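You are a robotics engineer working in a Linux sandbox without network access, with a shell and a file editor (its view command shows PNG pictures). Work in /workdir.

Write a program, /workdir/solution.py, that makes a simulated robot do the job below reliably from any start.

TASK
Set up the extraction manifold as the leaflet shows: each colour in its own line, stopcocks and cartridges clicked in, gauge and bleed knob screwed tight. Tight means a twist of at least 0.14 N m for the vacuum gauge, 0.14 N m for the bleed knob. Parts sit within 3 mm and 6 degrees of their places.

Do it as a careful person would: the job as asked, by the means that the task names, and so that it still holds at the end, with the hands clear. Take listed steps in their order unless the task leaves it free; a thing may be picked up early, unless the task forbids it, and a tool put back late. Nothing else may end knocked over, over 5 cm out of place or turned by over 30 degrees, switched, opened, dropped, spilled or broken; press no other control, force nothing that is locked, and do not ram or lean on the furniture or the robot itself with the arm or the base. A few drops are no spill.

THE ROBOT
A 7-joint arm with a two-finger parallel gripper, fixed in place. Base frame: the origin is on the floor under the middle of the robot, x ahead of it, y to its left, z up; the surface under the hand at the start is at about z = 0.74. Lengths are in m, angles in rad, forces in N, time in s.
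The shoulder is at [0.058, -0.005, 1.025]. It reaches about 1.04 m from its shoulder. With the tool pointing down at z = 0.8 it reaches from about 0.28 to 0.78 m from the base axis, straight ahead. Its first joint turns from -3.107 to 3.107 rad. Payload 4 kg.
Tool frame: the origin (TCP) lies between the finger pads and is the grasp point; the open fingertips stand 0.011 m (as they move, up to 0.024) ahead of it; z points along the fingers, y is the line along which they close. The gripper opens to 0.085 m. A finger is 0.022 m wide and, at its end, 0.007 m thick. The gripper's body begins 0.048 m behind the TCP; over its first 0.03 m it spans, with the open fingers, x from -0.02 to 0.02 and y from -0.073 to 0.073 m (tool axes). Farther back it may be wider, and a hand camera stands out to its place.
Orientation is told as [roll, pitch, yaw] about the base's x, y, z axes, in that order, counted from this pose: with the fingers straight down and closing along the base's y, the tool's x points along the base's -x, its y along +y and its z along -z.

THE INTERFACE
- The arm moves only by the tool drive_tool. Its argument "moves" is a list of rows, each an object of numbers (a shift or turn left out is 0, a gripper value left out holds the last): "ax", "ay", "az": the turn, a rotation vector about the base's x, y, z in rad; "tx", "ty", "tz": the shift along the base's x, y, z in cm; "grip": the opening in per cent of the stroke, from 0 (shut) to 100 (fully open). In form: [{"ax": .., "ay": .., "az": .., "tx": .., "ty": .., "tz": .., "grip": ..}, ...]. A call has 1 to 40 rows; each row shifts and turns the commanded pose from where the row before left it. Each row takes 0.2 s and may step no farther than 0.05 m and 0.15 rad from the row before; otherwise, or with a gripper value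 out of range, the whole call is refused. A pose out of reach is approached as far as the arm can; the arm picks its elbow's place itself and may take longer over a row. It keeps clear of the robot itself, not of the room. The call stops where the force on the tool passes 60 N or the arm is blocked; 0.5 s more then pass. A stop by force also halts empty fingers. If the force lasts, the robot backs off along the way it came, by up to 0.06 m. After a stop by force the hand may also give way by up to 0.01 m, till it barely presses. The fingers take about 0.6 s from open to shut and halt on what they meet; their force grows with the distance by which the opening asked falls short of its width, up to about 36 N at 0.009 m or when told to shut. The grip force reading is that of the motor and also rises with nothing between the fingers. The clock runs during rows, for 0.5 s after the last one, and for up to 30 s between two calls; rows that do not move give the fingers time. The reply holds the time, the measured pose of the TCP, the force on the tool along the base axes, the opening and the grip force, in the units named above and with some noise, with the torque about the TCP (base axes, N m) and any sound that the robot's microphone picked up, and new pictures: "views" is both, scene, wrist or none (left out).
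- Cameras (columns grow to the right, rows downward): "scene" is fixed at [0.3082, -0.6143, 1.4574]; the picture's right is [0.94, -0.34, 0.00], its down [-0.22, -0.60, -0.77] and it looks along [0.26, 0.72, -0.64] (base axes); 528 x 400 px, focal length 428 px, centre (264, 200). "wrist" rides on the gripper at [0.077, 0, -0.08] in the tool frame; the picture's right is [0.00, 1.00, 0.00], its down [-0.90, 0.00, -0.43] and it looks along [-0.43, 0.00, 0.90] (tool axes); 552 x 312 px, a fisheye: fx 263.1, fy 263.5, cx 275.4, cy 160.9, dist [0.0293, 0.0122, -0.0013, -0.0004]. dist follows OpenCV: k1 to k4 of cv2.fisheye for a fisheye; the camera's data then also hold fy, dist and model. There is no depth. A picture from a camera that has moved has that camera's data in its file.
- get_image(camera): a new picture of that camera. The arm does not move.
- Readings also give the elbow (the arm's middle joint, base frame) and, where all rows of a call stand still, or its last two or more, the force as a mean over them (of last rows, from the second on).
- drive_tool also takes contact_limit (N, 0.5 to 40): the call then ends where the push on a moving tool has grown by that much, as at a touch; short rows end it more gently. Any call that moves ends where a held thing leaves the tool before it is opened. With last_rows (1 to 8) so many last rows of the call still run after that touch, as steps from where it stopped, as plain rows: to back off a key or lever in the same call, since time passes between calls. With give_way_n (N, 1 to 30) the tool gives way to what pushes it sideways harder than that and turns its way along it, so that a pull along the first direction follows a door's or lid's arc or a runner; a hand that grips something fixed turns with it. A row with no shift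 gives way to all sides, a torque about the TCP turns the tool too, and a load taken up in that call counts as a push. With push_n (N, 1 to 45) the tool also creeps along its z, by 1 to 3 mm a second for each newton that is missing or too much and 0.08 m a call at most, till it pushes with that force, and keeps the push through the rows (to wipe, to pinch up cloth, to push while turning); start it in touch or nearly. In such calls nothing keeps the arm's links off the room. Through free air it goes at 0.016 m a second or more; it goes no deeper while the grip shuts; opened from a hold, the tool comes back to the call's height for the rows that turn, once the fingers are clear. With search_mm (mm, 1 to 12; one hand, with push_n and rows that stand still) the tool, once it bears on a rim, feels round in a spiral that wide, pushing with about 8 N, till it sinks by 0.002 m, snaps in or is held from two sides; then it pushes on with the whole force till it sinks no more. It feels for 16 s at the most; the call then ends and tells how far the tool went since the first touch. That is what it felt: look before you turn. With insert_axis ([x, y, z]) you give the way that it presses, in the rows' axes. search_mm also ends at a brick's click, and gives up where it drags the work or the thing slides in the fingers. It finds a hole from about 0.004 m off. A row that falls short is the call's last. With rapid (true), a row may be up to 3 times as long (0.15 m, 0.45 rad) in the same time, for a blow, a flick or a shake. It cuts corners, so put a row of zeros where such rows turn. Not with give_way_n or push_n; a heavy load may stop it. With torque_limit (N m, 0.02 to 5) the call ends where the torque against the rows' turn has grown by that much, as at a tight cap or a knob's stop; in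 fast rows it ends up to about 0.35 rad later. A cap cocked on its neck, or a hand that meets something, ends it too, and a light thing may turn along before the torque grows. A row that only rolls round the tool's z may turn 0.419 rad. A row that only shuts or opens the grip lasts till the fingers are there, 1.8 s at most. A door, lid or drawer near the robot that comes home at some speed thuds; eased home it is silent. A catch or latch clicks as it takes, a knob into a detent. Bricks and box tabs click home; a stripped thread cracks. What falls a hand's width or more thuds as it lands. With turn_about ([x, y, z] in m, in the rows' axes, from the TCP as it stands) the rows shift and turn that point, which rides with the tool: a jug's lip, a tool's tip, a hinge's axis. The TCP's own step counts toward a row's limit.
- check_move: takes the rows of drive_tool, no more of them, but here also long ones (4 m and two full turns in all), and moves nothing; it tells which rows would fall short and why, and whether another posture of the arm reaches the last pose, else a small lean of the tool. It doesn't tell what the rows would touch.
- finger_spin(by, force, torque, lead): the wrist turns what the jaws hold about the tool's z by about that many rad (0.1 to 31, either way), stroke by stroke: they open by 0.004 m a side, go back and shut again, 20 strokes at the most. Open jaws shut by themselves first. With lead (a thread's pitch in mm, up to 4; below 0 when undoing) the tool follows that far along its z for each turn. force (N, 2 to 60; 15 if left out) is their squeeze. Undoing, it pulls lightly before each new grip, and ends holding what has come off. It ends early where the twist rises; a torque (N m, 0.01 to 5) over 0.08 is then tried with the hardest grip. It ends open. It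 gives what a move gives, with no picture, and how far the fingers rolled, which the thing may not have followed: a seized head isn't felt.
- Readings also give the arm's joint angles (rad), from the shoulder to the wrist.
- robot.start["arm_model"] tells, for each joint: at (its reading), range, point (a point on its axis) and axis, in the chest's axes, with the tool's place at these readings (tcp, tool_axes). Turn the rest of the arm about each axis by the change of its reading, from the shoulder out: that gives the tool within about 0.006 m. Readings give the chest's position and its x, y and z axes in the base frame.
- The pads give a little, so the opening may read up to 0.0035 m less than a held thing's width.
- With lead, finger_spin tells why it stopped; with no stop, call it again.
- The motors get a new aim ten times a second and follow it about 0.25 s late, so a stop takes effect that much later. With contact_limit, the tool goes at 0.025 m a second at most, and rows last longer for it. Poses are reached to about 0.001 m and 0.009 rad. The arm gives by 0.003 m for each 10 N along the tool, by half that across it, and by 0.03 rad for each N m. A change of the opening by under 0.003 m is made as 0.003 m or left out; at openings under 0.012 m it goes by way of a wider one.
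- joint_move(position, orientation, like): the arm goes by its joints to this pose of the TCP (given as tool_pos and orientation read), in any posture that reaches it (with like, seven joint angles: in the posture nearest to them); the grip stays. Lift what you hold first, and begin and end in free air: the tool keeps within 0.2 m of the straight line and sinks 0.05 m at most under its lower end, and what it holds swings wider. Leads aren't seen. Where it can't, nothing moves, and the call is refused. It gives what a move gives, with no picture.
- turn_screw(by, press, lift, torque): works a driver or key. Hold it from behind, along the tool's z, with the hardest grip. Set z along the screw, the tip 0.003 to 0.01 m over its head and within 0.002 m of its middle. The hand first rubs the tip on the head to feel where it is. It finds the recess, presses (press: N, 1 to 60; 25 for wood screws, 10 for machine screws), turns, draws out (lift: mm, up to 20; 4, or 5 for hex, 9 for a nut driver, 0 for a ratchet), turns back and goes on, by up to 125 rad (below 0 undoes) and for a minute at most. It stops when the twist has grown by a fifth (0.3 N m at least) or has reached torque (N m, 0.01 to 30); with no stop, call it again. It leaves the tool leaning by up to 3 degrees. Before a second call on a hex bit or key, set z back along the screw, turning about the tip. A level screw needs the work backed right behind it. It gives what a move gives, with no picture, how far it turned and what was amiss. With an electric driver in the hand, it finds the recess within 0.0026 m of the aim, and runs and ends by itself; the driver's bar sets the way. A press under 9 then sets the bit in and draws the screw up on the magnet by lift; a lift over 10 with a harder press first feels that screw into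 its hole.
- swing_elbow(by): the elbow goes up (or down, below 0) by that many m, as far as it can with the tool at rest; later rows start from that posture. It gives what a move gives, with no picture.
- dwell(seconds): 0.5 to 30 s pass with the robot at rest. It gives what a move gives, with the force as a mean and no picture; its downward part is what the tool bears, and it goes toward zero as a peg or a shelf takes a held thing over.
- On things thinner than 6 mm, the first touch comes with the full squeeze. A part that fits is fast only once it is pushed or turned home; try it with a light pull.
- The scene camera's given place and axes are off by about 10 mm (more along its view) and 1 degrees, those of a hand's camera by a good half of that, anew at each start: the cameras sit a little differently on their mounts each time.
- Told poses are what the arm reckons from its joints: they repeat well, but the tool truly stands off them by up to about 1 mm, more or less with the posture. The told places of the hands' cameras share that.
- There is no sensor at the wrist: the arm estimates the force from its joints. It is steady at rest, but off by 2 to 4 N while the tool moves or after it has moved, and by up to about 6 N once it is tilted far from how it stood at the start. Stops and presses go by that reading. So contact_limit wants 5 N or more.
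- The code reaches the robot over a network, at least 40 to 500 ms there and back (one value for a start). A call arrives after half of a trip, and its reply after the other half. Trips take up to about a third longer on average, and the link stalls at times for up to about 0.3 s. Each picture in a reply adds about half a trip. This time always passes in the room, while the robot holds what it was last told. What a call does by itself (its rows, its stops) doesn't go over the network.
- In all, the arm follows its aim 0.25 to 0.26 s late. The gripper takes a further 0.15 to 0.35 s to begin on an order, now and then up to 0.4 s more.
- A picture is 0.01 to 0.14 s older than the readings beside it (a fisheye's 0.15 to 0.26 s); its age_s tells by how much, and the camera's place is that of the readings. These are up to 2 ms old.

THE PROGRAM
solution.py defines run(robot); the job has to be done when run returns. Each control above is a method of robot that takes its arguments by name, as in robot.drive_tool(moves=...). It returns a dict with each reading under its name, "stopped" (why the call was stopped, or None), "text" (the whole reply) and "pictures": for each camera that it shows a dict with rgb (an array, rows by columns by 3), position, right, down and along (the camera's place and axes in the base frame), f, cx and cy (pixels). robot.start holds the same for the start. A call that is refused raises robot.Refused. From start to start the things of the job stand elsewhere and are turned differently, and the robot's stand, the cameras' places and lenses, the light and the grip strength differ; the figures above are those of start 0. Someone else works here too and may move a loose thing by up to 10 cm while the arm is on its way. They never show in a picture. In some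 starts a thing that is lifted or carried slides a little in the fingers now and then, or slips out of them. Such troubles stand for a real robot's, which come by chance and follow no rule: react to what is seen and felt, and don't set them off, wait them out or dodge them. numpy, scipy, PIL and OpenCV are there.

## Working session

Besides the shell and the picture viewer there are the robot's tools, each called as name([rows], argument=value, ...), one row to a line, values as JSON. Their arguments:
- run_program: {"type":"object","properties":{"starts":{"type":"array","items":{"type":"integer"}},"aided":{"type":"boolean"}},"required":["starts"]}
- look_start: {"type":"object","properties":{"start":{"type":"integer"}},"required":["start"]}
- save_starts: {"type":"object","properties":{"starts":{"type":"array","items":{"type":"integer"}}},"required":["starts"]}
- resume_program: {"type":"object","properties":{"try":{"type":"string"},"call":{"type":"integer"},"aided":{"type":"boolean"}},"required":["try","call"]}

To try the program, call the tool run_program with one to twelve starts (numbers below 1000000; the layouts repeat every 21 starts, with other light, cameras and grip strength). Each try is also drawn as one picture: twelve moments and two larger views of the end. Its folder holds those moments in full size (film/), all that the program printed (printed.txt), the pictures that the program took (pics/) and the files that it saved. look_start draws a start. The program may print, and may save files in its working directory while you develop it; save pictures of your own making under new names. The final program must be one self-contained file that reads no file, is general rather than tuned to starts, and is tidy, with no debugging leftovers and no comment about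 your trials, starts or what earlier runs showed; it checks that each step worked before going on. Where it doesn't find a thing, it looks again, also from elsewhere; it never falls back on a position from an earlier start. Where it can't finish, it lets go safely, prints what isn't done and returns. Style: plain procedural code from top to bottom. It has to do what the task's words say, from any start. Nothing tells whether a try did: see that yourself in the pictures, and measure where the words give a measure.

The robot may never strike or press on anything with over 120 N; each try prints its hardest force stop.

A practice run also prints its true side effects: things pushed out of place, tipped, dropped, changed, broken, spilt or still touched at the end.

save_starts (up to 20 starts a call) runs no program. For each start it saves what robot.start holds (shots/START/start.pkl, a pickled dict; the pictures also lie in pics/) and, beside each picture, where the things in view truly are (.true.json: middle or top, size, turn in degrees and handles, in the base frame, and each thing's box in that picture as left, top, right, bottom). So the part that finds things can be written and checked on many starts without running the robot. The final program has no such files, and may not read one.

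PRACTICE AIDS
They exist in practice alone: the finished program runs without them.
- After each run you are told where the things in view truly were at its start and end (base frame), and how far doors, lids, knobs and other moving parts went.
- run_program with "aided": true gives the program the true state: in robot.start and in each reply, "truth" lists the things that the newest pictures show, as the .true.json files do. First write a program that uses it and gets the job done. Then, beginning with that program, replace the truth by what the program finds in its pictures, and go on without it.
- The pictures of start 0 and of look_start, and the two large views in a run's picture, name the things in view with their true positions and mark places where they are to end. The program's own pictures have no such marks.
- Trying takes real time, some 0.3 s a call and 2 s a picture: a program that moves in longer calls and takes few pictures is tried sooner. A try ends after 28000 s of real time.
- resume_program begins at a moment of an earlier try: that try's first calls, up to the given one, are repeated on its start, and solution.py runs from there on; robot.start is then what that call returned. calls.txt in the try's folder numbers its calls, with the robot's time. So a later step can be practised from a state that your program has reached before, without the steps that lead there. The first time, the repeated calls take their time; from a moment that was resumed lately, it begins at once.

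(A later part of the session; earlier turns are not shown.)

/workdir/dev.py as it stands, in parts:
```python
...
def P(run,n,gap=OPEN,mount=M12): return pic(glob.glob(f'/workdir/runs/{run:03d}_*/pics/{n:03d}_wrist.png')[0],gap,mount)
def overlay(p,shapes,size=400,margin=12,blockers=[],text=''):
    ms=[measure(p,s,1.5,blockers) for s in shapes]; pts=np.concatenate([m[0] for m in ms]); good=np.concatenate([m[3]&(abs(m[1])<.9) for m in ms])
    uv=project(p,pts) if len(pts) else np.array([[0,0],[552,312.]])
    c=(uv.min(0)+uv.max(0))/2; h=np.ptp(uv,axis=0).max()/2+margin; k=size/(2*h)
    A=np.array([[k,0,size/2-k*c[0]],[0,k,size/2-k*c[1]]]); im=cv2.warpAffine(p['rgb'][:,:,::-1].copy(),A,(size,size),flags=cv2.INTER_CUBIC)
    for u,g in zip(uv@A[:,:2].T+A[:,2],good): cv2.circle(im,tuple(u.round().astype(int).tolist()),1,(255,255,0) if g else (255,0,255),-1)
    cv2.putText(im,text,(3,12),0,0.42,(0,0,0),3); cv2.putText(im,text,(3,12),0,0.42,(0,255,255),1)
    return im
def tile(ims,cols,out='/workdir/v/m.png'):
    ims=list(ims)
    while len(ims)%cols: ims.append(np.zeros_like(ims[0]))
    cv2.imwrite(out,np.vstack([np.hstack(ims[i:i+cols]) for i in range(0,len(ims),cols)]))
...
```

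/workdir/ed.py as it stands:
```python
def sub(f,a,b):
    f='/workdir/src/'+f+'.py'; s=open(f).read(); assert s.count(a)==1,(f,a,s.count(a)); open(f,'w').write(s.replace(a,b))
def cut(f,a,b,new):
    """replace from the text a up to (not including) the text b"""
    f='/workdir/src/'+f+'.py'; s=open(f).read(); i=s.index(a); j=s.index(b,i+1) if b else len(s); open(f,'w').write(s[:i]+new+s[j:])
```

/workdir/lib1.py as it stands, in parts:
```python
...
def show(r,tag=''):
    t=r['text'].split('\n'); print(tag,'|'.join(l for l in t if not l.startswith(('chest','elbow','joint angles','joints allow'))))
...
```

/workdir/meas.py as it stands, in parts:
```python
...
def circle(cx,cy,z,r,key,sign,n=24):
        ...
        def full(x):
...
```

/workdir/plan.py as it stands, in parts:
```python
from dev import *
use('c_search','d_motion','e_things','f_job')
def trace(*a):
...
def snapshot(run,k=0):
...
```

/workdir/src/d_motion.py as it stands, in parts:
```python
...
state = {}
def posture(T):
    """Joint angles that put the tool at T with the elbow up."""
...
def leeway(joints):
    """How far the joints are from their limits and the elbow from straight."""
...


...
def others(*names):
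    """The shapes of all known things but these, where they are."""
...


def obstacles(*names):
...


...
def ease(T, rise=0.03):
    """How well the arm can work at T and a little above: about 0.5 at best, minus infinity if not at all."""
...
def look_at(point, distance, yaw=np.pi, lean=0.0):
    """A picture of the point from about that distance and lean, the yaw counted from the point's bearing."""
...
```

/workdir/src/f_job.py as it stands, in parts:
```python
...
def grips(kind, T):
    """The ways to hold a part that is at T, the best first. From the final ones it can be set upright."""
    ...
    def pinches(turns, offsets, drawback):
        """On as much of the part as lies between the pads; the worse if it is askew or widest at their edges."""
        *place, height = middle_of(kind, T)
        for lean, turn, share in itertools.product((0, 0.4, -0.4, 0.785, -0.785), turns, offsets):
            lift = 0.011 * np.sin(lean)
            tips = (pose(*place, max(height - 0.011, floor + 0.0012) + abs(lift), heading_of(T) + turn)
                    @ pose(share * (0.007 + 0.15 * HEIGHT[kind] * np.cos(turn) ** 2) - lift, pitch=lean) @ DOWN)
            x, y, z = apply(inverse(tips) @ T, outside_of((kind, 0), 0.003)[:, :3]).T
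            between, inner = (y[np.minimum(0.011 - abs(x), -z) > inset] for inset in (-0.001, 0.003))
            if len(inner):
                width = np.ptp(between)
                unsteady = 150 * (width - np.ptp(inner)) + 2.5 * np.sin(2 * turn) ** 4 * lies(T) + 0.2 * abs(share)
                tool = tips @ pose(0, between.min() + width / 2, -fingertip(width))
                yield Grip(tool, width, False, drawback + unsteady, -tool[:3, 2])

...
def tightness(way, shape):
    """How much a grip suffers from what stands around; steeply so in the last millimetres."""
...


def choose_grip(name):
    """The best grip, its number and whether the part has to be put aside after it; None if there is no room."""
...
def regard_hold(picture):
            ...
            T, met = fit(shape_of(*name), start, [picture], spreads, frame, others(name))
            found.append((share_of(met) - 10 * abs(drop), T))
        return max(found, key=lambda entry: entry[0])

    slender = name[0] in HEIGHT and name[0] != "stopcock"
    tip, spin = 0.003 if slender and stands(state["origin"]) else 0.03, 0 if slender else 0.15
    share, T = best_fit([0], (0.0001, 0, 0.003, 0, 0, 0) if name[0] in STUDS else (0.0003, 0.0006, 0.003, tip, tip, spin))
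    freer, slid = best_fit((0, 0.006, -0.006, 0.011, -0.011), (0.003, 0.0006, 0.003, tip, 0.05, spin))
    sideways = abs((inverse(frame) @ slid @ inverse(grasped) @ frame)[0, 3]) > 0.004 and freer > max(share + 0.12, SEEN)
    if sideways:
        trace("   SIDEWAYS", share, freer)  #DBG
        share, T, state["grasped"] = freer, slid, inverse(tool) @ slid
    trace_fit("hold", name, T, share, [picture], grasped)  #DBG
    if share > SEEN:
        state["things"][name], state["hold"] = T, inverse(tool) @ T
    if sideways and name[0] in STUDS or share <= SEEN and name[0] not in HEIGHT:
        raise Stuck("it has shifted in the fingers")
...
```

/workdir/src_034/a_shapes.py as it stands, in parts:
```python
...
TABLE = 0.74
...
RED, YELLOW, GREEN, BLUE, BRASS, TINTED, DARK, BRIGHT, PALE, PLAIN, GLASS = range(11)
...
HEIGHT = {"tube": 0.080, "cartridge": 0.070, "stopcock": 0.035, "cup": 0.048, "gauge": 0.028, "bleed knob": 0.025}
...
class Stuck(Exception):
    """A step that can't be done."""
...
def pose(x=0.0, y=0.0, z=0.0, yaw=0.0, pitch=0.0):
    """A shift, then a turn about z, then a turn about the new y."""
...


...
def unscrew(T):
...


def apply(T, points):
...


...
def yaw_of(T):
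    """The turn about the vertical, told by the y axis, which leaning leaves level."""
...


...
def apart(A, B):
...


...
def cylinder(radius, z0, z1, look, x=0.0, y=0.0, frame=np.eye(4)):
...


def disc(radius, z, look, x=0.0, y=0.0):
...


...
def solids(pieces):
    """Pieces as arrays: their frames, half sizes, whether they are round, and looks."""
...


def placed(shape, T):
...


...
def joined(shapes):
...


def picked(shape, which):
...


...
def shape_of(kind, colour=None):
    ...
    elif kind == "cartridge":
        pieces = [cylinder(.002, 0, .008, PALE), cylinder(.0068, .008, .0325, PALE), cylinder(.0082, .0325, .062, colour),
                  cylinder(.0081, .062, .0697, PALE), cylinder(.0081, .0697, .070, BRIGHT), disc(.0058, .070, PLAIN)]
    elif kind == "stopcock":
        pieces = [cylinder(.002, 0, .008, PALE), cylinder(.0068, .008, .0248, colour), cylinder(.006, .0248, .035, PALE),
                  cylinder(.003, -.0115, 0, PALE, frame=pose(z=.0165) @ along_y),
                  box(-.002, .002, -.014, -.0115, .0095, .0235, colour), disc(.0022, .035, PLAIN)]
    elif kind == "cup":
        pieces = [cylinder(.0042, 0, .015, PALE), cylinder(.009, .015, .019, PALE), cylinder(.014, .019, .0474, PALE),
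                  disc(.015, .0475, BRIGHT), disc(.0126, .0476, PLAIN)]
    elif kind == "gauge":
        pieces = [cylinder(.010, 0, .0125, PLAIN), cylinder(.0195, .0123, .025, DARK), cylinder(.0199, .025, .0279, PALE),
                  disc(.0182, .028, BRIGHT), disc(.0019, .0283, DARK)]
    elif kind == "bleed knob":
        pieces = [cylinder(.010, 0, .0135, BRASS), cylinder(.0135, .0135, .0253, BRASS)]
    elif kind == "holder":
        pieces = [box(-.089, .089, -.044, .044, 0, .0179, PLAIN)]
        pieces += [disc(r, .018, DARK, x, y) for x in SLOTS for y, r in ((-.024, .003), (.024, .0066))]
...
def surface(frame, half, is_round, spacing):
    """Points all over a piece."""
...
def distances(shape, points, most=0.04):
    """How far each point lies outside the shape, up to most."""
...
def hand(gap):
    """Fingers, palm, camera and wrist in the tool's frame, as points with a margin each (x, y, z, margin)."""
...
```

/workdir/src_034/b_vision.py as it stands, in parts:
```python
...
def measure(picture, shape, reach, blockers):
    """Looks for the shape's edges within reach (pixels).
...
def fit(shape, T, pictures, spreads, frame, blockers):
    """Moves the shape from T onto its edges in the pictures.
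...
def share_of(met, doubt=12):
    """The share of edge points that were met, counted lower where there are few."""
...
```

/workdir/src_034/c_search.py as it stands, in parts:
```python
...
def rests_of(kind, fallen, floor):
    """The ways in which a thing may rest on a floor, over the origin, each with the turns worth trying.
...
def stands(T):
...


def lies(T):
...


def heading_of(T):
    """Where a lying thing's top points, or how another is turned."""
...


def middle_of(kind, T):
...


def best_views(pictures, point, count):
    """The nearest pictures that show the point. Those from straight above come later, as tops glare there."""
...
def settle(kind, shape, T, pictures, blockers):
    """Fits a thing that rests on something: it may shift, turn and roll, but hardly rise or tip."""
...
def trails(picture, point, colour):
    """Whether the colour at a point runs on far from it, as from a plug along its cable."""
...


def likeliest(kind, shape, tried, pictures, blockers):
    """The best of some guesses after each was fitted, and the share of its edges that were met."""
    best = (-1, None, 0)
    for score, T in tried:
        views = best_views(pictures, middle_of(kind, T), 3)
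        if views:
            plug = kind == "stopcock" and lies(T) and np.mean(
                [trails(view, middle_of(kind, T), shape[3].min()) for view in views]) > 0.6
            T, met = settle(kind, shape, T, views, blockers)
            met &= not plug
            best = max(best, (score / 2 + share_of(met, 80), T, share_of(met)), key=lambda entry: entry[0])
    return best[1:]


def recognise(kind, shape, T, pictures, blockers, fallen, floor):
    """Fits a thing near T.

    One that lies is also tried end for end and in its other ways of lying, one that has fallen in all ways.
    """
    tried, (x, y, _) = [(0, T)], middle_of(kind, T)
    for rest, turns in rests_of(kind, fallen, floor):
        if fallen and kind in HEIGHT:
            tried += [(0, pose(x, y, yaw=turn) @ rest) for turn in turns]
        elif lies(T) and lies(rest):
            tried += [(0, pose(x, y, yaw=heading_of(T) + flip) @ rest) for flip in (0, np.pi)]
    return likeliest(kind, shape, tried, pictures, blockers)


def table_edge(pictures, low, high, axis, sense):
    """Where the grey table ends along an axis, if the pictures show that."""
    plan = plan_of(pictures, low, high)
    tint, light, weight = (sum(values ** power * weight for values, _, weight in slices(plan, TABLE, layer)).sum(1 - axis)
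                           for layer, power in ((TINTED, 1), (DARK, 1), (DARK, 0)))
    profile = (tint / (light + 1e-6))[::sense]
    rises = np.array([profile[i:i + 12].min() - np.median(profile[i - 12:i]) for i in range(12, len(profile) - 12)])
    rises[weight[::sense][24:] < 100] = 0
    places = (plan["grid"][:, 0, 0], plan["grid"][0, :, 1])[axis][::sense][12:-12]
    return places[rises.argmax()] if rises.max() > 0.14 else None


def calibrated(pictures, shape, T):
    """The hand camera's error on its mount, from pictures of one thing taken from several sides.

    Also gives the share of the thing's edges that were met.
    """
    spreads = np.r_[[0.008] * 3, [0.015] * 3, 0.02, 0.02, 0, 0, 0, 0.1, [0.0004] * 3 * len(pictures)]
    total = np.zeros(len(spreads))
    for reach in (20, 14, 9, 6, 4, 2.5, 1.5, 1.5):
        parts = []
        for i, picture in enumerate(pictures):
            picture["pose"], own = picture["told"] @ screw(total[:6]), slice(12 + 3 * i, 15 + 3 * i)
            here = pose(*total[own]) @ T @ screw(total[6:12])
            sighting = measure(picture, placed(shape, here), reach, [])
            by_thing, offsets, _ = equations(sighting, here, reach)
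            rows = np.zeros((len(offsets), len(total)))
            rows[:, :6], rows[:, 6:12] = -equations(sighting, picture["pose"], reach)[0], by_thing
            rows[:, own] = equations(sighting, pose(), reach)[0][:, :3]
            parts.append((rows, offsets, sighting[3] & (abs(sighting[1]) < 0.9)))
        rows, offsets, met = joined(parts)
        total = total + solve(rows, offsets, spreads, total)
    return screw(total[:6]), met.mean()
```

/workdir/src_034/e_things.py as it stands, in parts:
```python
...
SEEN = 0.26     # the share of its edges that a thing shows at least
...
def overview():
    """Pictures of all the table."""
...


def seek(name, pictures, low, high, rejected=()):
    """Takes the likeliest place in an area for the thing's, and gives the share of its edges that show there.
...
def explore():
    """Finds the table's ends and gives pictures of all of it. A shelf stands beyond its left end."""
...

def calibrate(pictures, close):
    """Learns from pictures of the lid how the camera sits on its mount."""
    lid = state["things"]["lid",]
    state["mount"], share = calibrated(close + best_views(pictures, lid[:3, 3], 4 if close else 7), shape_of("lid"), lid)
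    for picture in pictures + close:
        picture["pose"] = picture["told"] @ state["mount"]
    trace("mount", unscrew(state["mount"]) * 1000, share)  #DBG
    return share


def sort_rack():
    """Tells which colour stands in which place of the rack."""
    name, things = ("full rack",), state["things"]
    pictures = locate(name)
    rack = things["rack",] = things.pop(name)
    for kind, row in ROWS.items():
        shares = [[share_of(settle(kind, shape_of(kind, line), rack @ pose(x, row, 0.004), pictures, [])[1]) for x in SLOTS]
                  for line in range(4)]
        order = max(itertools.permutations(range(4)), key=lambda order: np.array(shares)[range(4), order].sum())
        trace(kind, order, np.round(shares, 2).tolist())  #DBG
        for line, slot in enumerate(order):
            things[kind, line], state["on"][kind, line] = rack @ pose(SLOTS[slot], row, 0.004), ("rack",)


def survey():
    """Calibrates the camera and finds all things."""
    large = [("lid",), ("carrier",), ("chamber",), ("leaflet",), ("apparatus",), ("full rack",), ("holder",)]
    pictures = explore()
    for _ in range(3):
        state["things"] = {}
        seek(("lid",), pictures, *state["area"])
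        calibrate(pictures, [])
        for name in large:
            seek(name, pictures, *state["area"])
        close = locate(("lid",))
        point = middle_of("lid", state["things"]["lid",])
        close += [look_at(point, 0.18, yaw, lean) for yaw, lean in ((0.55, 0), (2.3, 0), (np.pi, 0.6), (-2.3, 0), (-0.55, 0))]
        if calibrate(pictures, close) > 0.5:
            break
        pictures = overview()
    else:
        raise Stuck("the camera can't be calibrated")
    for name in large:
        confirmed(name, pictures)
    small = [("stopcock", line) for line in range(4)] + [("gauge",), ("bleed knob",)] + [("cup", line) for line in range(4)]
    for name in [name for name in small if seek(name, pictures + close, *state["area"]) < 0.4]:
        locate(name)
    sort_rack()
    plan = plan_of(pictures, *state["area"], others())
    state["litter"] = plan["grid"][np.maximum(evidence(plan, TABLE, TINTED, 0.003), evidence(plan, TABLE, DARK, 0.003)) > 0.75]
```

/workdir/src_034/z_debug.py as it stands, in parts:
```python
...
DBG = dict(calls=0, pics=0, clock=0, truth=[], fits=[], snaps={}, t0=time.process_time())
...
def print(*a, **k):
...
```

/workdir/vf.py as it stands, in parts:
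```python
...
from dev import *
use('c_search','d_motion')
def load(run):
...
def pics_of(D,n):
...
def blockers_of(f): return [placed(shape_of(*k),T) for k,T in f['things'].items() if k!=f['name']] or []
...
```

View /workdir/v/m.png

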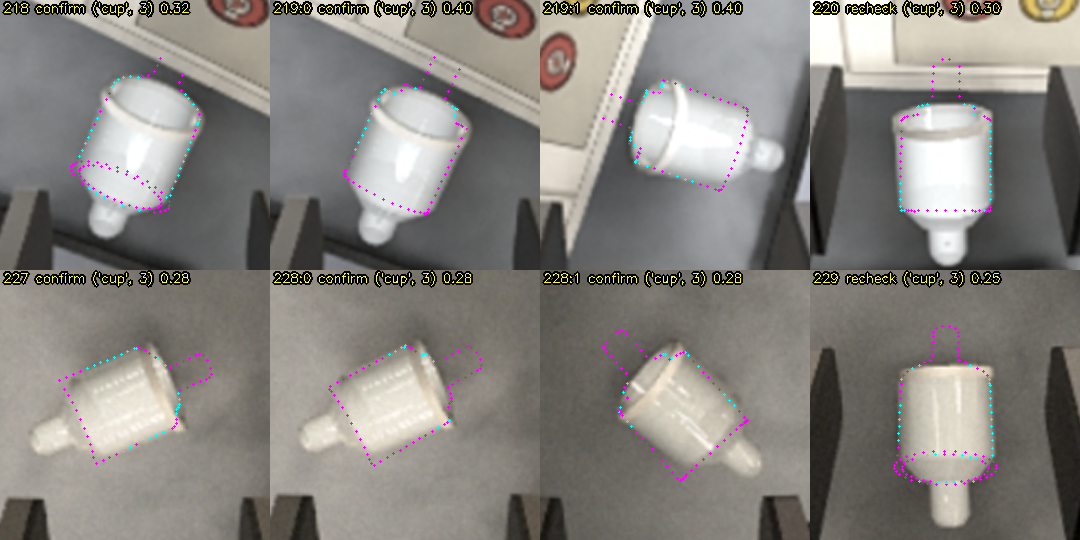

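```bash
cd /workdir && cat dev.py | head -50; cat > t42.py <<'E'
# cup model: radial offsets of each piece's edges at the true pose
from vf import *
import copy
def true_pose(f):
    mid=middle_of('cup',f['T']); c=[t for t in f['truth'] if 'cup' in t['name']]
    if not c: return None
    t=min(c,key=lambda t:np.linalg.norm(mid-t['centre']))
    return t if np.linalg.norm(mid-t['centre'])<.025 else None
cases=[]
for d in sorted(glob.glob('runs/036_*')+glob.glob('runs/034_start1[1247]')):
    D=load(d[5:]); got=collections.Counter()
    for n,f in enumerate(D['fits']):
        if f['name'][0]!='cup' or not f['pics'] or f['tag']=='seek': continue
        t=true_pose(f)
        if t is None or t['tilt']>100: continue
        key=f['tag']+('L' if t['tilt']>30 else '')
        if got[key]>=(5 if t['tilt']>30 else 1): continue
        got[key]+=1; T=f['T']
        if t['tilt']>30:
            h=heading_of(T)+np.pi*(np.linalg.norm(middle_of('cup',T)-t['centre'])>.008)
            T=pose(*t['centre'][:2],h*0,h)@rests_of('cup',False,TABLE)[1 if t['tilt']>80 else 2][0]
        cases.append((key,pics_of(D,n)[:2],T,blockers_of(f),np.array(t['centre'])))
pickle.dump(cases,open('/tmp/cups.pkl','wb')); print(collections.Counter(c[0] for c in cases))
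E
python3 t42.py
```

```text
import glob,json,sys,time,pickle
def use(*names):
    g=sys._getframe(1).f_globals
    for n in names: exec(compile(open(f'/workdir/src/{n}.py').read(),n,'exec'),g)
use('a_shapes','b_vision')
np.set_printoptions(precision=4,suppress=True,linewidth=170)
NOM=np.eye(4); NOM[:3,3]=CAMERA; NOM[:3,:3]=np.array([[0,1,0],[-0.902,0,-0.432],[-0.432,0,0.902]]).T
def pic(f,gap=OPEN,mount=None):
    raw=json.load(open(f.replace('.png','.json'))); raw['rgb']=cv2.imread(f)[:,:,::-1].copy()
    p=develop(raw,np.eye(4),gap); p['tool']=p['told']@inverse(NOM); p['fingers']=placed(fingers(gap),p['tool']); p['rgb']=raw['rgb']
    if mount is not None: p['pose']=p['told']@screw(mount)
    return p
M12=np.load('/workdir/mount12.npy')
def P(run,n,gap=OPEN,mount=M12): return pic(glob.glob(f'/workdir/runs/{run:03d}_*/pics/{n:03d}_wrist.png')[0],gap,mount)
def overlay(p,shapes,size=400,margin=12,blockers=[],text=''):
    ms=[measure(p,s,1.5,blockers) for s in shapes]; pts=np.concatenate([m[0] for m in ms]); good=np.concatenate([m[3]&(abs(m[1])<.9) for m in ms])
    uv=project(p,pts) if len(pts) else np.array([[0,0],[552,312.]])
    c=(uv.min(0)+uv.max(0))/2; h=np.ptp(uv,axis=0).max()/2+margin; k=size/(2*h)
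    A=np.array([[k,0,size/2-k*c[0]],[0,k,size/2-k*c[1]]]); im=cv2.warpAffine(p['rgb'][:,:,::-1].copy(),A,(size,size),flags=cv2.INTER_CUBIC)
    for u,g in zip(uv@A[:,:2].T+A[:,2],good): cv2.circle(im,tuple(u.round().astype(int).tolist()),1,(255,255,0) if g else (255,0,255),-1)
    cv2.putText(im,text,(3,12),0,0.42,(0,0,0),3); cv2.putText(im,text,(3,12),0,0.42,(0,255,255),1)
    return im
def tile(ims,cols,out='/workdir/v/m.png'):
    ims=list(ims)
    while len(ims)%cols: ims.append(np.zeros_like(ims[0]))
    cv2.imwrite(out,np.vstack([np.hstack(ims[i:i+cols]) for i in range(0,len(ims),cols)]))
def lying(x,y,z,hub,roll,mid): return pose(x,y,z,hub,np.pi/2)@pose(z=-mid,yaw=roll)
Counter({'confirmL': 22, 'confirm': 15, 'recheck': 15, 'hold': 14, 'sits': 14, 'recheckL': 11})
```

```bash
cd /workdir && cat > t43.py <<'E'
from vf import *
cases=pickle.load(open('/tmp/cups.pkl','rb'))
def cup(rs=.0042,zs=.015,rc=.009,zc=.019,rb=.014,rr=.015,ri=.0126,top=.0475,z0=0,look=PALE):
    return solids([cylinder(rs,z0,zs,PALE),cylinder(rc,zs,zc,PALE),cylinder(rb,zc,top-.0001,PALE),disc(rr,top,BRIGHT),disc(ri,top+.0001,PLAIN)])
def score(**k):
    S=cup(**k); R=collections.defaultdict(list)
    for key,ps,T,bl,c in cases:
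        if key=='hold':
            tool=ps[0]['tool']; fr=pose(*apply(tool,[0,0,.015]),yaw_of(tool)); T2,met=fit(S,T,ps,(.003,.0006,.003,.003,.003,0),fr,bl); e=fr[:3,:3].T@(middle_of('cup',T2)-c)
        elif key=='sits': T2,met=fit(S,T,ps,(.001,.001,.001,.003,.003,0),pose(*c),bl); e=middle_of('cup',T2)-c
        else: T2,met=settle('cup',S,T,ps,bl); e=pose(yaw=heading_of(T2))[:3,:3].T@(middle_of('cup',T2)-c)
        R['L' if key[-1]=='L' else key if key in('hold','sits') else 'up'].append([share_of(met),*e*1000])
    return sum(np.mean([r[0] for r in v]) for v in R.values()),' '.join('%s %.2f (%.1f,%.1f)'%(k,*np.mean(v,0)[[0,1,3]]) for k,v in sorted(R.items()))
best=dict(rs=.0042,zs=.015,rc=.009,zc=.019,rb=.014,rr=.015,ri=.0126,top=.0475,z0=0); s0,t=score(**best); print(s0,t)
for it in range(2):
  for k,st in (('rs',.0004),('rb',.0003),('rr',.0003),('ri',.0003),('zc',.001),('zs',.001),('rc',.001),('z0',.0005),('top',.0004)):
    for sg in (1,-1):
        moved=False
        while True:
            s,t=score(**{**best,k:best[k]+sg*st})
            if s>s0+.003: best[k]+=sg*st; s0=s; moved=True; print(k,round(best[k],4),round(s,3),t)
            else: break
        if moved: break
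print(best)
E
time python3 t43.py
```

```text
2.113270743303096 L 0.45 (0.3,0.0) hold 0.49 (0.7,-1.0) sits 0.49 (-0.5,-1.9) up 0.69 (0.2,0.1)
rs 0.0046 2.117 L 0.46 (0.3,0.0) hold 0.48 (0.7,-1.0) sits 0.49 (-0.5,-1.9) up 0.69 (0.2,0.1)
rs 0.005 2.123 L 0.47 (0.3,0.0) hold 0.47 (0.6,-0.9) sits 0.49 (-0.5,-1.9) up 0.69 (0.2,0.1)
rb 0.0143 2.155 L 0.47 (0.2,0.0) hold 0.48 (0.7,-1.0) sits 0.49 (-0.6,-2.1) up 0.72 (0.2,0.1)
rr 0.0147 2.222 L 0.47 (0.3,0.0) hold 0.52 (0.0,-0.2) sits 0.50 (-0.4,-1.4) up 0.74 (0.1,0.1)
zc 0.02 2.244 L 0.50 (0.2,0.0) hold 0.51 (-0.1,-0.2) sits 0.51 (-0.3,-1.3) up 0.73 (0.2,0.1)
zs 0.014 2.272 L 0.53 (0.2,0.0) hold 0.50 (-0.1,-0.2) sits 0.51 (-0.3,-1.3) up 0.73 (0.2,0.1)
rc 0.01 2.275 L 0.53 (0.4,0.0) hold 0.50 (-0.0,-0.2) sits 0.51 (-0.3,-1.3) up 0.73 (0.2,0.1)
rb 0.0146 2.365 L 0.52 (0.4,0.0) hold 0.57 (0.1,-0.3) sits 0.54 (-0.3,-1.4) up 0.73 (0.1,0.1)
{'rs': 0.005, 'zs': 0.013999999999999999, 'rc': 0.009999999999999998, 'zc': 0.02, 'rb': 0.0146, 'rr': 0.0147, 'ri': 0.0126, 'top': 0.0475, 'z0': 0}
real	0m52.180s
user	0m51.542s
sys	0m0.439s
```

```bash
cd /workdir && python3 lg.py 036_start27 755 785 | cut -c1-130; cat > t44.py <<'E'
from vf import *
kind=sys.argv[1]; cases=[]
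for d in sorted(glob.glob('runs/036_*')+glob.glob('runs/034_*')):
    D=load(d[5:]); got=collections.Counter()
    for n,f in enumerate(D['fits']):
        if f['name'][0]!=kind or not f['pics'] or f['tag'] not in('hold','confirm') or got[f['tag']] or not stands(f['T']): continue
        got[f['tag']]+=1; cases.append((f['tag'],pics_of(D,n)[:2],f['ref'] if f['tag']=='hold' else f['T'],blockers_of(f)))
def gauge(rd=.0195,rp=.0199,rf=.0182,top=.028,zp=.025,zd=.0123):
    return solids([cylinder(.010,0,zd+.0002,PLAIN),cylinder(rd,zd,zp,DARK),cylinder(rp,zp,top-.0001,PALE),disc(rf,top,BRIGHT),disc(.0019,top+.0003,DARK)])
def knob(r0=.01,r=.0135,z=.0135,top=.0253): return solids([cylinder(r0,0,z,BRASS),cylinder(r,z,top,BRASS)])
mk=gauge if kind=='gauge' else knob
def score(**k):
    S=mk(**k); R=collections.defaultdict(list)
    for key,ps,T,bl in cases:
        if key=='hold':
            tool=ps[0]['tool']; fr=pose(*apply(tool,[0,0,.015]),yaw_of(tool)); T2,met=fit(S,T,ps,(.003,.0006,.003,.003,.05,0),fr,bl); u=unscrew(inverse(fr)@T2@inverse(T)@fr); e=np.r_[u[0],u[4]*.0573,u[2]]
            R['fixed'].append([share_of(fit(S,T,ps,(.0001,0,.003,0,0,0),fr,bl)[1]),0,0,0])
        else: T2,met=settle(kind,S,T,ps,bl); e=np.zeros(3)
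        R[key].append([share_of(met),*e*1000])
    return sum(np.mean([r[0] for r in v]) for v in R.values()),' '.join('%s %.2f (%.1f,%.1f,%.1f)'%(k,*np.median(v,0)) for k,v in sorted(R.items()))
import inspect
best={k:p.default for k,p in inspect.signature(mk).parameters.items()}; s0,t=score(**best); print(s0,t)
for it in range(2):
  for k in best:
    for st in (.0003,-.0003,.0007,-.0007):
        while True:
            s,t=score(**{**best,k:best[k]+st})
            if s>s0+.005: best[k]+=st; s0=s; print(k,round(best[k],4),round(s,3),t)
            else: break
print(best)
E
python3 t44.py gauge & python3 t44.py "bleed knob" > /tmp/k.txt; wait; cat /tmp/k.txt
```

```text
756 recheck #205 cup0 0.49 d -1.0,-0.2,-0.1 r 0.0,0.0,-0.0 T:-0.8,0.6,-0.9 tilt90
760 grasp cup0 gap 0.0284 force 20.900 off [ 0.48 -0.12  0.17]
765 recheck #206 lid 0.73 d 1.0,0.4,0.2 r -0.0,-0.0,0.0 T:0.3,0.5,0.7 -0.4deg
765 SIDEWAYS 0.233 0.373
765 hold #207 cup0 0.37 d 3.4,-5.2,-4.2 r -1.1,-0.9,-0.0 T:2.3,-4.3,-3.2 tilt3
767 recheck #208 lid 0.78 d 0.1,-0.2,0.1 r -0.0,-0.0,-0.0 T:0.3,0.3,0.6 -0.4deg
767 hold #209 cup0 0.39 d 1.5,0.5,0.1 r -0.4,-0.9,0.0 T:4.4,-3.7,-3.3 tilt1
769 seat cup0 left 11.1 F [2.3, 0.1, -0.5] touch
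772 recheck #210 lid 0.75 d 0.0,-0.2,0.2 r 0.0,0.0,0.0 T:0.4,0.1,0.7 -0.4deg
772 hold #211 cup0 0.39 d -0.2,-0.8,0.4 r -0.7,-0.7,-0.0 T:2.4,-4.5,-2.9 tilt1
774 seat cup0 left 11.0 F [1.0, -0.4, -0.9] touch
777 recheck #212 lid 0.79 d 0.0,0.3,0.0 r -0.0,0.0,0.0 T:0.4,0.4,0.5 -0.4deg
777 hold #213 cup0 0.35 d 0.9,0.3,0.1 r -0.4,-0.8,-0.0 T:3.2,-3.7,-2.9 tilt1
779 seat cup0 left 11.0 F [1.8, -0.7, -1.5] touch
782 recheck #214 lid 0.75 d -0.2,-0.0,-0.1 r 0.0,-0.0,-0.0 T:0.2,0.4,0.4 -0.4deg
782 hold #215 cup0 0.37 d 0.2,-0.3,0.2 r -0.5,-0.7,-0.0 T:2.6,-4.2,-3.2 tilt1
784 seat cup0 left 10.9 F [2.1, 0.0, -0.5] touch
1.287113230408259 confirm 0.50 (0.0,0.0,0.0) fixed 0.34 (0.0,0.0,0.0) hold 0.48 (1.3,2.0,-2.9)
rd 0.0198 1.335 confirm 0.54 (0.0,0.0,0.0) fixed 0.35 (0.0,0.0,0.0) hold 0.47 (1.8,2.2,-3.0)
rf 0.0185 1.385 confirm 0.53 (0.0,0.0,0.0) fixed 0.38 (0.0,0.0,0.0) hold 0.54 (1.8,2.5,-3.5)
rf 0.0188 1.424 confirm 0.52 (0.0,0.0,0.0) fixed 0.38 (0.0,0.0,0.0) hold 0.57 (1.9,3.0,-3.5)
rf 0.0191 1.442 confirm 0.53 (0.0,0.0,0.0) fixed 0.38 (0.0,0.0,0.0) hold 0.60 (1.9,3.3,-3.5)
top 0.0283 1.45 confirm 0.53 (0.0,0.0,0.0) fixed 0.39 (0.0,0.0,0.0) hold 0.61 (2.3,3.3,-4.1)
zp 0.0253 1.468 confirm 0.53 (0.0,0.0,0.0) fixed 0.40 (0.0,0.0,0.0) hold 0.59 (2.3,3.2,-3.9)
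zd 0.012 1.483 confirm 0.53 (0.0,0.0,0.0) fixed 0.41 (0.0,0.0,0.0) hold 0.58 (2.4,2.9,-4.2)
{'rd': 0.0198, 'rp': 0.0199, 'rf': 0.019100000000000006, 'top': 0.028300000000000002, 'zp': 0.025300000000000003, 'zd': 0.012}
1.7497578701066732 confirm 0.50 (0.0,0.0,0.0) fixed 0.60 (0.0,0.0,0.0) hold 0.65 (-0.2,0.2,-0.9)
{'r0': 0.01, 'r': 0.0135, 'z': 0.0135, 'top': 0.0253}
```

```bash
cd /workdir && cat > e1.py <<'E'
from ed import *
sub('a_shapes','''[cylinder(.0042, 0, .015, PALE), cylinder(.009, .015, .019, PALE), cylinder(.014, .019, .0474, PALE),
                  disc(.015, .0475, BRIGHT)''','''[cylinder(.005, 0, .014, PALE), cylinder(.010, .014, .020, PALE), cylinder(.0144, .020, .0474, PALE),
                  disc(.0147, .0475, BRIGHT)''')
cut('c_search','def recognise','def table_edge','''def recognise(kind, shape, T, pictures, blockers, fallen, floor):
    """Fits a thing near T.

    One that lies is also tried end for end and in its other ways of lying, one that has fallen in all ways.
    """
    tried, (x, y, _) = [(0, T)], middle_of(kind, T)
    for rest, turns in rests_of(kind, fallen, floor):
        if fallen and kind in HEIGHT:
            tried += [(0, pose(x, y, yaw=turn) @ rest) for turn in turns]
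        if lies(T) and lies(rest):
            tried += [(0, pose(x, y, yaw=heading_of(T) + flip) @ pose(shift) @ rest)
                      for flip, shift in itertools.product((0, np.pi), (0, -0.008, 0.008, -0.016, 0.016))]
    return likeliest(kind, shape, tried, pictures, blockers)


''')
E
python3 e1.py; cat > t45.py <<'E'
from vf import *
ims=[]
for r,n in (('036_start26',218),('036_start26',219),('036_start31',227),('036_start31',228),('036_start31',27),('036_start31',26),('036_start26',26)):
    D=load(r); f=D['fits'][n]; ps=pics_of(D,n); t0=time.time()
    T,s=recognise('cup',shape_of('cup'),f['T'],ps,blockers_of(f),False,TABLE)
    t=min([t for t in f['truth'] if 'cup' in t['name']],key=lambda t:np.linalg.norm(middle_of('cup',T)-t['centre']))
    print(r,n,round(s,2),(middle_of('cup',T)-t['centre'])*1000,t['tilt'],round(np.degrees(np.arccos(T[2,2]))),round(time.time()-t0,1))
D=load('036_start27')
for n in (207,209):
    f=D['fits'][n]; p=pics_of(D,n)[0]; ims.append(overlay(p,[placed(shape_of('cup'),f['T'])],270,25,blockers_of(f),str(n)))
f=D['fits'][207]; p=pics_of(D,207)[0]; ims.append(overlay(p,[placed(shape_of('cup'),f['ref'])],270,25,blockers_of(f),'ref'))
f=D['fits'][205]; p=pics_of(D,205)[0]; ims.append(overlay(p,[placed(shape_of('cup'),f['T'])],270,25,blockers_of(f),'205'))
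tile(ims,4)
E
python3 t45.py; python3 lg.py 036_start27 700 756 "cup0"
```

```text
036_start26 218 0.5 [ 0.1199 -0.2611  0.2   ] 65 66 0.3
036_start26 219 0.4 [14.7076  1.5101  0.2   ] 65 90 0.5
036_start31 227 0.34 [ 1.2659 -0.0065 -0.8   ] 90 90 0.2
036_start31 228 0.39 [ 0.9493 -0.4441 -0.8   ] 90 91 0.4
036_start31 27 0.54 [0.3404 1.1486 0.2   ] 90 90 0.2
036_start31 26 0.3 [-0.9444 19.5804  0.2   ] 90 89 0.5
036_start26 26 0.55 [0.1594 0.1497 0.2   ] 65 65 0.6
732 STEP cup0
738 confirm #201 cup0 0.00 d 0.0,0.0,0.0 r 0.0,0.0,0.0 T:none
745 seek #202 cup0 0.57 d 66.7,-51.0,15.0 r -107.2,37.2,103.8 at 0.706 -0.373 0.755 141 lying T:-0.7,1.1,-0.8 tilt90
751 confirm #203 cup0 0.43 d 1.6,0.6,-0.7 r 1.1,1.4,2.0 T:0.4,1.0,-0.8 tilt90
751 confirm #204 cup0 0.47 d -0.3,-0.4,0.1 r -0.1,-0.2,-0.5 T:0.3,0.8,-0.8 tilt90
756 recheck #205 cup0 0.49 d -1.0,-0.2,-0.1 r 0.0,0.0,-0.0 T:-0.8,0.6,-0.9 tilt90
```

View /workdir/v/m.png

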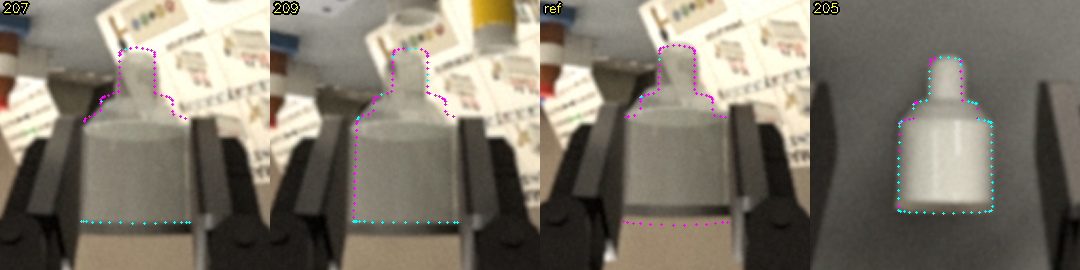

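```bash
cd /workdir && cat > e1.py <<'E'
from ed import *
cut('c_search','def likeliest','def recognise','''def spout_shown(T, pictures, blockers):
    """The share of the edges of a cup's spout that show. It is what tells a lying cup's ends apart."""
    cup = placed(shape_of("cup"), T)
    _, offsets, _, found = joined([measure(picture, picked(cup, [0]), 2, blockers + [picked(cup, [1, 2])]) for picture in pictures])
    return share_of(found & (abs(offsets) < 1.5), 6)


def likeliest(kind, shape, tried, pictures, blockers):
    """The best of some guesses after each was fitted, and the share of its edges that were met."""
    best = (-1, None, 0)
    for score, T in tried:
        views = best_views(pictures, middle_of(kind, T), 3)
        if views:
            plug = kind == "stopcock" and lies(T) and np.mean(
                [trails(view, middle_of(kind, T), shape[3].min()) for view in views]) > 0.6
            T, met = settle(kind, shape, T, views, blockers)
            met &= not plug
            if kind == "cup" and lies(T):
                score += 0.8 * (spout_shown(T, views, blockers) - share_of(met))
            best = max(best, (score / 2 + share_of(met, 80), T, share_of(met)), key=lambda entry: entry[0])
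    return best[1:]


''')
sub('f_job','freer > max(share + 0.12, SEEN)','freer > max(share + 0.12, 0.4)')
E
python3 e1.py; cat > t45.py <<'E'
from vf import *
for d in sorted(glob.glob('runs/03[06]_*')):
  D=load(d[5:]); out=[]
  for n,f in enumerate(D['fits']):
    if f['name'][0]!='cup' or f['tag'] not in('seek','confirm') or not f['pics']: continue
    t=min([t for t in f['truth'] if 'cup' in t['name']] or [dict(centre=[0,0,0],tilt=0)],key=lambda t:np.linalg.norm(middle_of('cup',f['T'])-t['centre']))
    if np.linalg.norm(middle_of('cup',f['T'])-t['centre'])>.025 or not 30<t['tilt']<100 or t['centre'][2]>.76: continue
    ps=pics_of(D,n); T,s=recognise('cup',shape_of('cup'),f['T'],ps,blockers_of(f),False,TABLE)
    out.append('%s%.2f/%.2f e%.0f%s'%(f['tag'][0],s,spout_shown(T,ps,blockers_of(f)),1000*np.linalg.norm(middle_of('cup',T)-t['centre']),'!'*int(abs(t['tilt']-np.degrees(np.arccos(T[2,2])))>10)))
  if out: print(d[5:],' '.join(out))
E
python3 t45.py
```

```text
030_start10 s0.41/0.68 e2 c0.42/0.56 e4 c0.55/0.79 e1 c0.54/0.72 e1 c0.63/0.86 e1
030_start15 s0.52/0.81 e0 c0.61/0.72 e0 c0.61/0.82 e0 c0.52/0.72 e1! c0.65/0.69 e1
030_start5 s0.51/0.79 e2 c0.49/0.74 e1 c0.49/0.84 e1 c0.67/0.75 e1 c0.65/0.75 e1
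030_start9 s0.46/0.64 e1 c0.66/0.73 e2 c0.67/0.81 e2 c0.37/0.74 e1 c0.53/0.81 e1
036_start21 s0.34/0.73 e1 c0.41/0.67 e1 c0.43/0.78 e1 c0.59/0.68 e1 c0.58/0.82 e2
036_start26 s0.55/0.78 e0 c0.50/0.60 e0 c0.40/0.75 e0 c0.48/0.70 e0 c0.35/0.82 e0 c0.53/0.70 e0 c0.35/0.81 e1 c0.50/0.70 e0 c0.32/0.81 e0
036_start27 s0.59/0.79 e1 c0.39/0.77 e1 c0.49/0.85 e1
036_start31 s0.32/0.62 e1 c0.39/0.56 e1 c0.68/0.81 e1 c0.58/0.67 e1 c0.66/0.78 e1 c0.32/0.62 e2 c0.38/0.72 e3
036_start36 s0.55/0.81 e1 c0.68/0.74 e1 c0.59/0.82 e1 c0.68/0.76 e1 c0.66/0.83 e1
```

```bash
cd /workdir && cat > e1.py <<'E'
from ed import *
sub('f_job','itertools.product((0, 0.4, -0.4, 0.785, -0.785), turns, offsets)','itertools.product((0, 0.25, -0.25, 0.5, -0.5, 0.785, -0.785), turns, offsets)')
sub('c_search','def calibrated(pictures, shape, T):\n    """The hand camera\'s error on its mount, from pictures of one thing taken from several sides.','def calibrated(pictures, shape, T, mount):\n    """The hand camera\'s error on its mount, corrected by pictures of one thing taken from several sides.')
sub('c_search','''    total = np.zeros(len(spreads))
    for reach in (20''','''    total = np.r_[unscrew(mount), np.zeros(len(spreads) - 6)]
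    for reach in (20''')
cut('e_things','def calibrate(','def sort_rack','''def calibrate(pictures, close):
    """Learns from pictures of the lid how the camera sits on its mount. Gives the share of its edges that were met."""
    lid = state["things"]["lid",]
    views = close + best_views(pictures, lid[:3, 3], max(7 - len(close), 4))
    state["mount"], share = calibrated(views, shape_of("lid"), lid, state["mount"])
    for picture in pictures + close:
        picture["pose"] = picture["told"] @ state["mount"]
    trace("mount", unscrew(state["mount"]) * 1000, share)  #DBG
    return share


''')
cut('e_things','    pictures = explore()\n    for _ in range(3):','    for name in large:\n        confirmed','''    far = [(0.33, 1.7, 0.2), (0.33, -1.7, 0.2)]
    near = [(0.18, yaw, 0) for yaw in (-0.55, -2.3)] + [(0.18, np.pi, 0.6)] + [(0.18, yaw, 0) for yaw in (2.3, 0.55)]
    pictures = explore()
    for _ in range(3):
        state["things"], close = {}, []
        seek(("lid",), pictures, *state["area"])
        for looks in (far, near):
            calibrate(pictures, close)
            for name in large:
                seek(name, pictures, *state["area"])
            close += [look_at(middle_of("lid", state["things"]["lid",]), *look) for look in looks]
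        if calibrate(pictures, close) > 0.5:
            break
        state["mount"] = np.eye(4)
        pictures = overview()
    else:
        raise Stuck("the camera can't be calibrated")
''')
E
python3 e1.py; cat > t46.py <<'E'
from plan import *
from vf import load
for r,n in (('034_start13',157),('036_start13',122)):
    D=load(r); f=D['fits'][n]; c=[c for c,s in sorted(D['snaps'].items()) if pickle.loads(s)[0][0]==f['name']][0]; snapshot(r,c)
    state['things']=dict(f['things']); state['things'][f['name']]=f['T']
    for drop in (0,1):
        if drop: state['things'].pop(('cup',1))
        t0=time.time(); ch=choose_grip(f['name']); print(r,ch and (ch[1:],ch[0].drawback,ch[0].tool[:3,2],ch[0].width,tightness(ch[0],obstacles(f['name']))),time.time()-t0)
E
python3 t46.py; grep -h "mount" runs/036_*/log.txt | cut -d']' -f2-
```

```text
034_start13 None 2.1459782123565674
034_start13 None 2.011482000350952
036_start13 None 2.2336337566375732
036_start13 None 2.1269376277923584
 mount [ -0.34  -0.29   0.1   -4.92   6.65 -10.3 ] 0.859
 mount [ 2.54  0.8  -0.87 -7.09  8.9  -9.95] 0.899
 mount [-1.56 -0.    1.48 -5.22 18.62 -7.66] 0.899
 mount [-1.22 -4.37  1.27 -7.51 20.48 -7.53] 0.906
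 mount [-0.23 -1.23 -2.24 -9.33 -2.6   1.62] 0.781
 mount [  3.1    3.91  -2.82 -13.01  -0.58   1.24] 0.843
 mount [ -0.22   1.18   2.37   0.15  -3.03 -16.21] 0.820
 mount [ -7.63   4.38   2.89  -0.28   2.28 -16.73] 0.841
 mount [  0.46  -0.26 -13.35   3.3   -5.06  -5.46] 0.860
 mount [ -0.97   5.67 -14.12   3.29  -3.94  -5.7 ] 0.905
 mount [ -0.96  -0.92  -4.01 -12.85  11.21   6.78] 0.839
 mount [  7.51  -3.89  -4.58 -14.49  13.04   6.89] 0.859
 mount [ 0.47 -0.67  6.02 -9.81 -2.86 -0.8 ] 0.542
 mount [ -0.9    1.01   4.38 -10.35  -2.85  -0.61] 0.728
 mount [ 0.07 -0.64 -5.02 -6.92 -3.83  3.98] 0.903
 mount [0.09 0.62 2.71 7.83 2.33 5.7 ] 0.902
 mount [ 2.92 -7.68  2.51  3.99  3.59  5.45] 0.620
 mount [-0.22  0.56  0.72  6.47  4.32  5.6 ] 0.835
 mount [2.67 0.54 0.22 5.57 5.35 5.94] 0.885
 mount [ 0.14 -1.57  0.31 -2.53 -5.46  5.12] 0.624
 mount [-8.01  2.68 -1.53 -3.29 -1.52  4.65] 0.766
 mount [-0.29  2.64  5.3  -2.46 -0.72 -7.15] 0.901
 mount [-3.9   4.75  5.18 -6.47  0.93 -7.2 ] 0.907
```

```bash
cd /workdir && cat > t46.py <<'E'
from plan import *
from vf import load
ims=[]
C=[(0,0,220),(0,200,220),(0,160,0),(200,60,0),(30,150,200),(200,0,200),(40,40,40),(255,255,255),(200,200,200),(150,150,150),(190,200,150)]
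for r,n in (('034_start13',157),('036_start13',122)):
    D=load(r); f=D['fits'][n]; c=[c for c,s in sorted(D['snaps'].items()) if pickle.loads(s)[0][0]==f['name']][0]; snapshot(r,c)
    state['things']=dict(f['things']); state['things'][f['name']]=f['T']; state['things'].pop(('cup',1)); o=obstacles(f['name']); res=[]
    for k,w in enumerate(grips('stopcock',f['T'])):
        e=ease(w.tool,.06); b=hand(round(w.width+.011,3))
        if leeway(posture(w.tool))>0:
            d=distances(o,apply(w.tool,b[:,:3]))-b[:,3]; res.append((d.min(),k,e,w,b[d.argmin()]))
    res.sort(key=lambda x:-x[0])
    for d,k,e,w,b in res[:6]: print(r,'%.1f'%(d*1000),k,round(e,2),round(w.drawback,2),w.tool[:3,2].round(2),b[:3].round(3),apply(w.tool,b[:3]).round(3),posture(w.tool).round(2)[[3,5,6]])
    c=middle_of('stopcock',f['T']); P=lambda p:(np.c_[-(p[:,1]-c[1]),-(p[:,0]-c[0])]*1300+200).round().astype(np.int32)
    im=np.full((400,400,3),235,np.uint8)
    for p in sorted([p for s in others() for p in zip(*s)],key=lambda p:p[0][2,3]): cv2.fillConvexPoly(im,cv2.convexHull(P(surface(*p[:3],.003 if p[1].max()<.03 else .05))),C[p[3]])
    w=res[0][3]
    for q in P(apply(w.tool,hand(round(w.width+.011,3))[:,:3])[apply(w.tool,hand(round(w.width+.011,3))[:,:3])[:,2]<.87]): cv2.circle(im,tuple(q.tolist()),1,(0,0,255))
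    ims.append(im)
tile(ims,2)
E
python3 t46.py
```

```text
034_start13 2.3 672 -inf 1.16 [-0.47  0.53 -0.71] [ 0.058 -0.04  -0.065] [ 0.606 -0.002  0.853] [0.2  2.02 2.41]
034_start13 0.4 670 -inf 1.96 [-0.47  0.53 -0.71] [ 0.02  -0.016 -0.037] [0.622 0.011 0.806] [0.33 1.95 2.44]
034_start13 -0.4 442 -0.21 4.17 [-0.45  0.15 -0.88] [ 0.02  -0.028 -0.037] [0.626 0.012 0.81 ] [0.47 1.8  2.83]
034_start13 -0.5 263 0.34 4.05 [-0.23  0.08 -0.97] [-0.018  0.036 -0.037] [0.614 0.009 0.807] [ 1.    1.29 -0.32]
034_start13 -0.9 494 0.05 3.35 [-0.4   0.27 -0.88] [-0.02   0.03  -0.037] [0.608 0.015 0.81 ] [ 0.72  1.62 -0.48]
034_start13 -1.0 261 0.34 3.69 [-0.23  0.08 -0.97] [-0.007  0.032 -0.05 ] [0.623 0.011 0.817] [ 1.03  1.28 -0.32]
036_start13 -0.2 563 -inf 3.95 [-0.48  0.03 -0.88] [ 0.1   0.04 -0.14] [0.792 0.01  0.842] [ 0.24  1.95 -0.13]
036_start13 -0.9 568 -inf 2.32 [-0.47 -0.1  -0.88] [ 0.086  0.04  -0.065] [0.751 0.045 0.783] [0.24 1.95 0.09]
036_start13 -1.3 323 0.35 3.88 [-0.25  0.01 -0.97] [-0.02   0.061 -0.037] [ 0.623 -0.002  0.808] [ 0.94  1.34 -0.13]
036_start13 -1.4 321 0.35 3.24 [-0.25  0.01 -0.97] [-0.02   0.061 -0.037] [ 0.618 -0.001  0.808] [ 0.97  1.32 -0.13]
036_start13 -2.1 328 0.35 2.5 [-0.24 -0.05 -0.97] [-0.04 -0.02 -0.09] [0.615 0.079 0.864] [0.94 1.34 0.08]
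036_start13 -2.6 319 0.35 3.6 [-0.25  0.01 -0.97] [-0.04 -0.02 -0.09] [0.611 0.081 0.864] [ 1.    1.31 -0.13]
```

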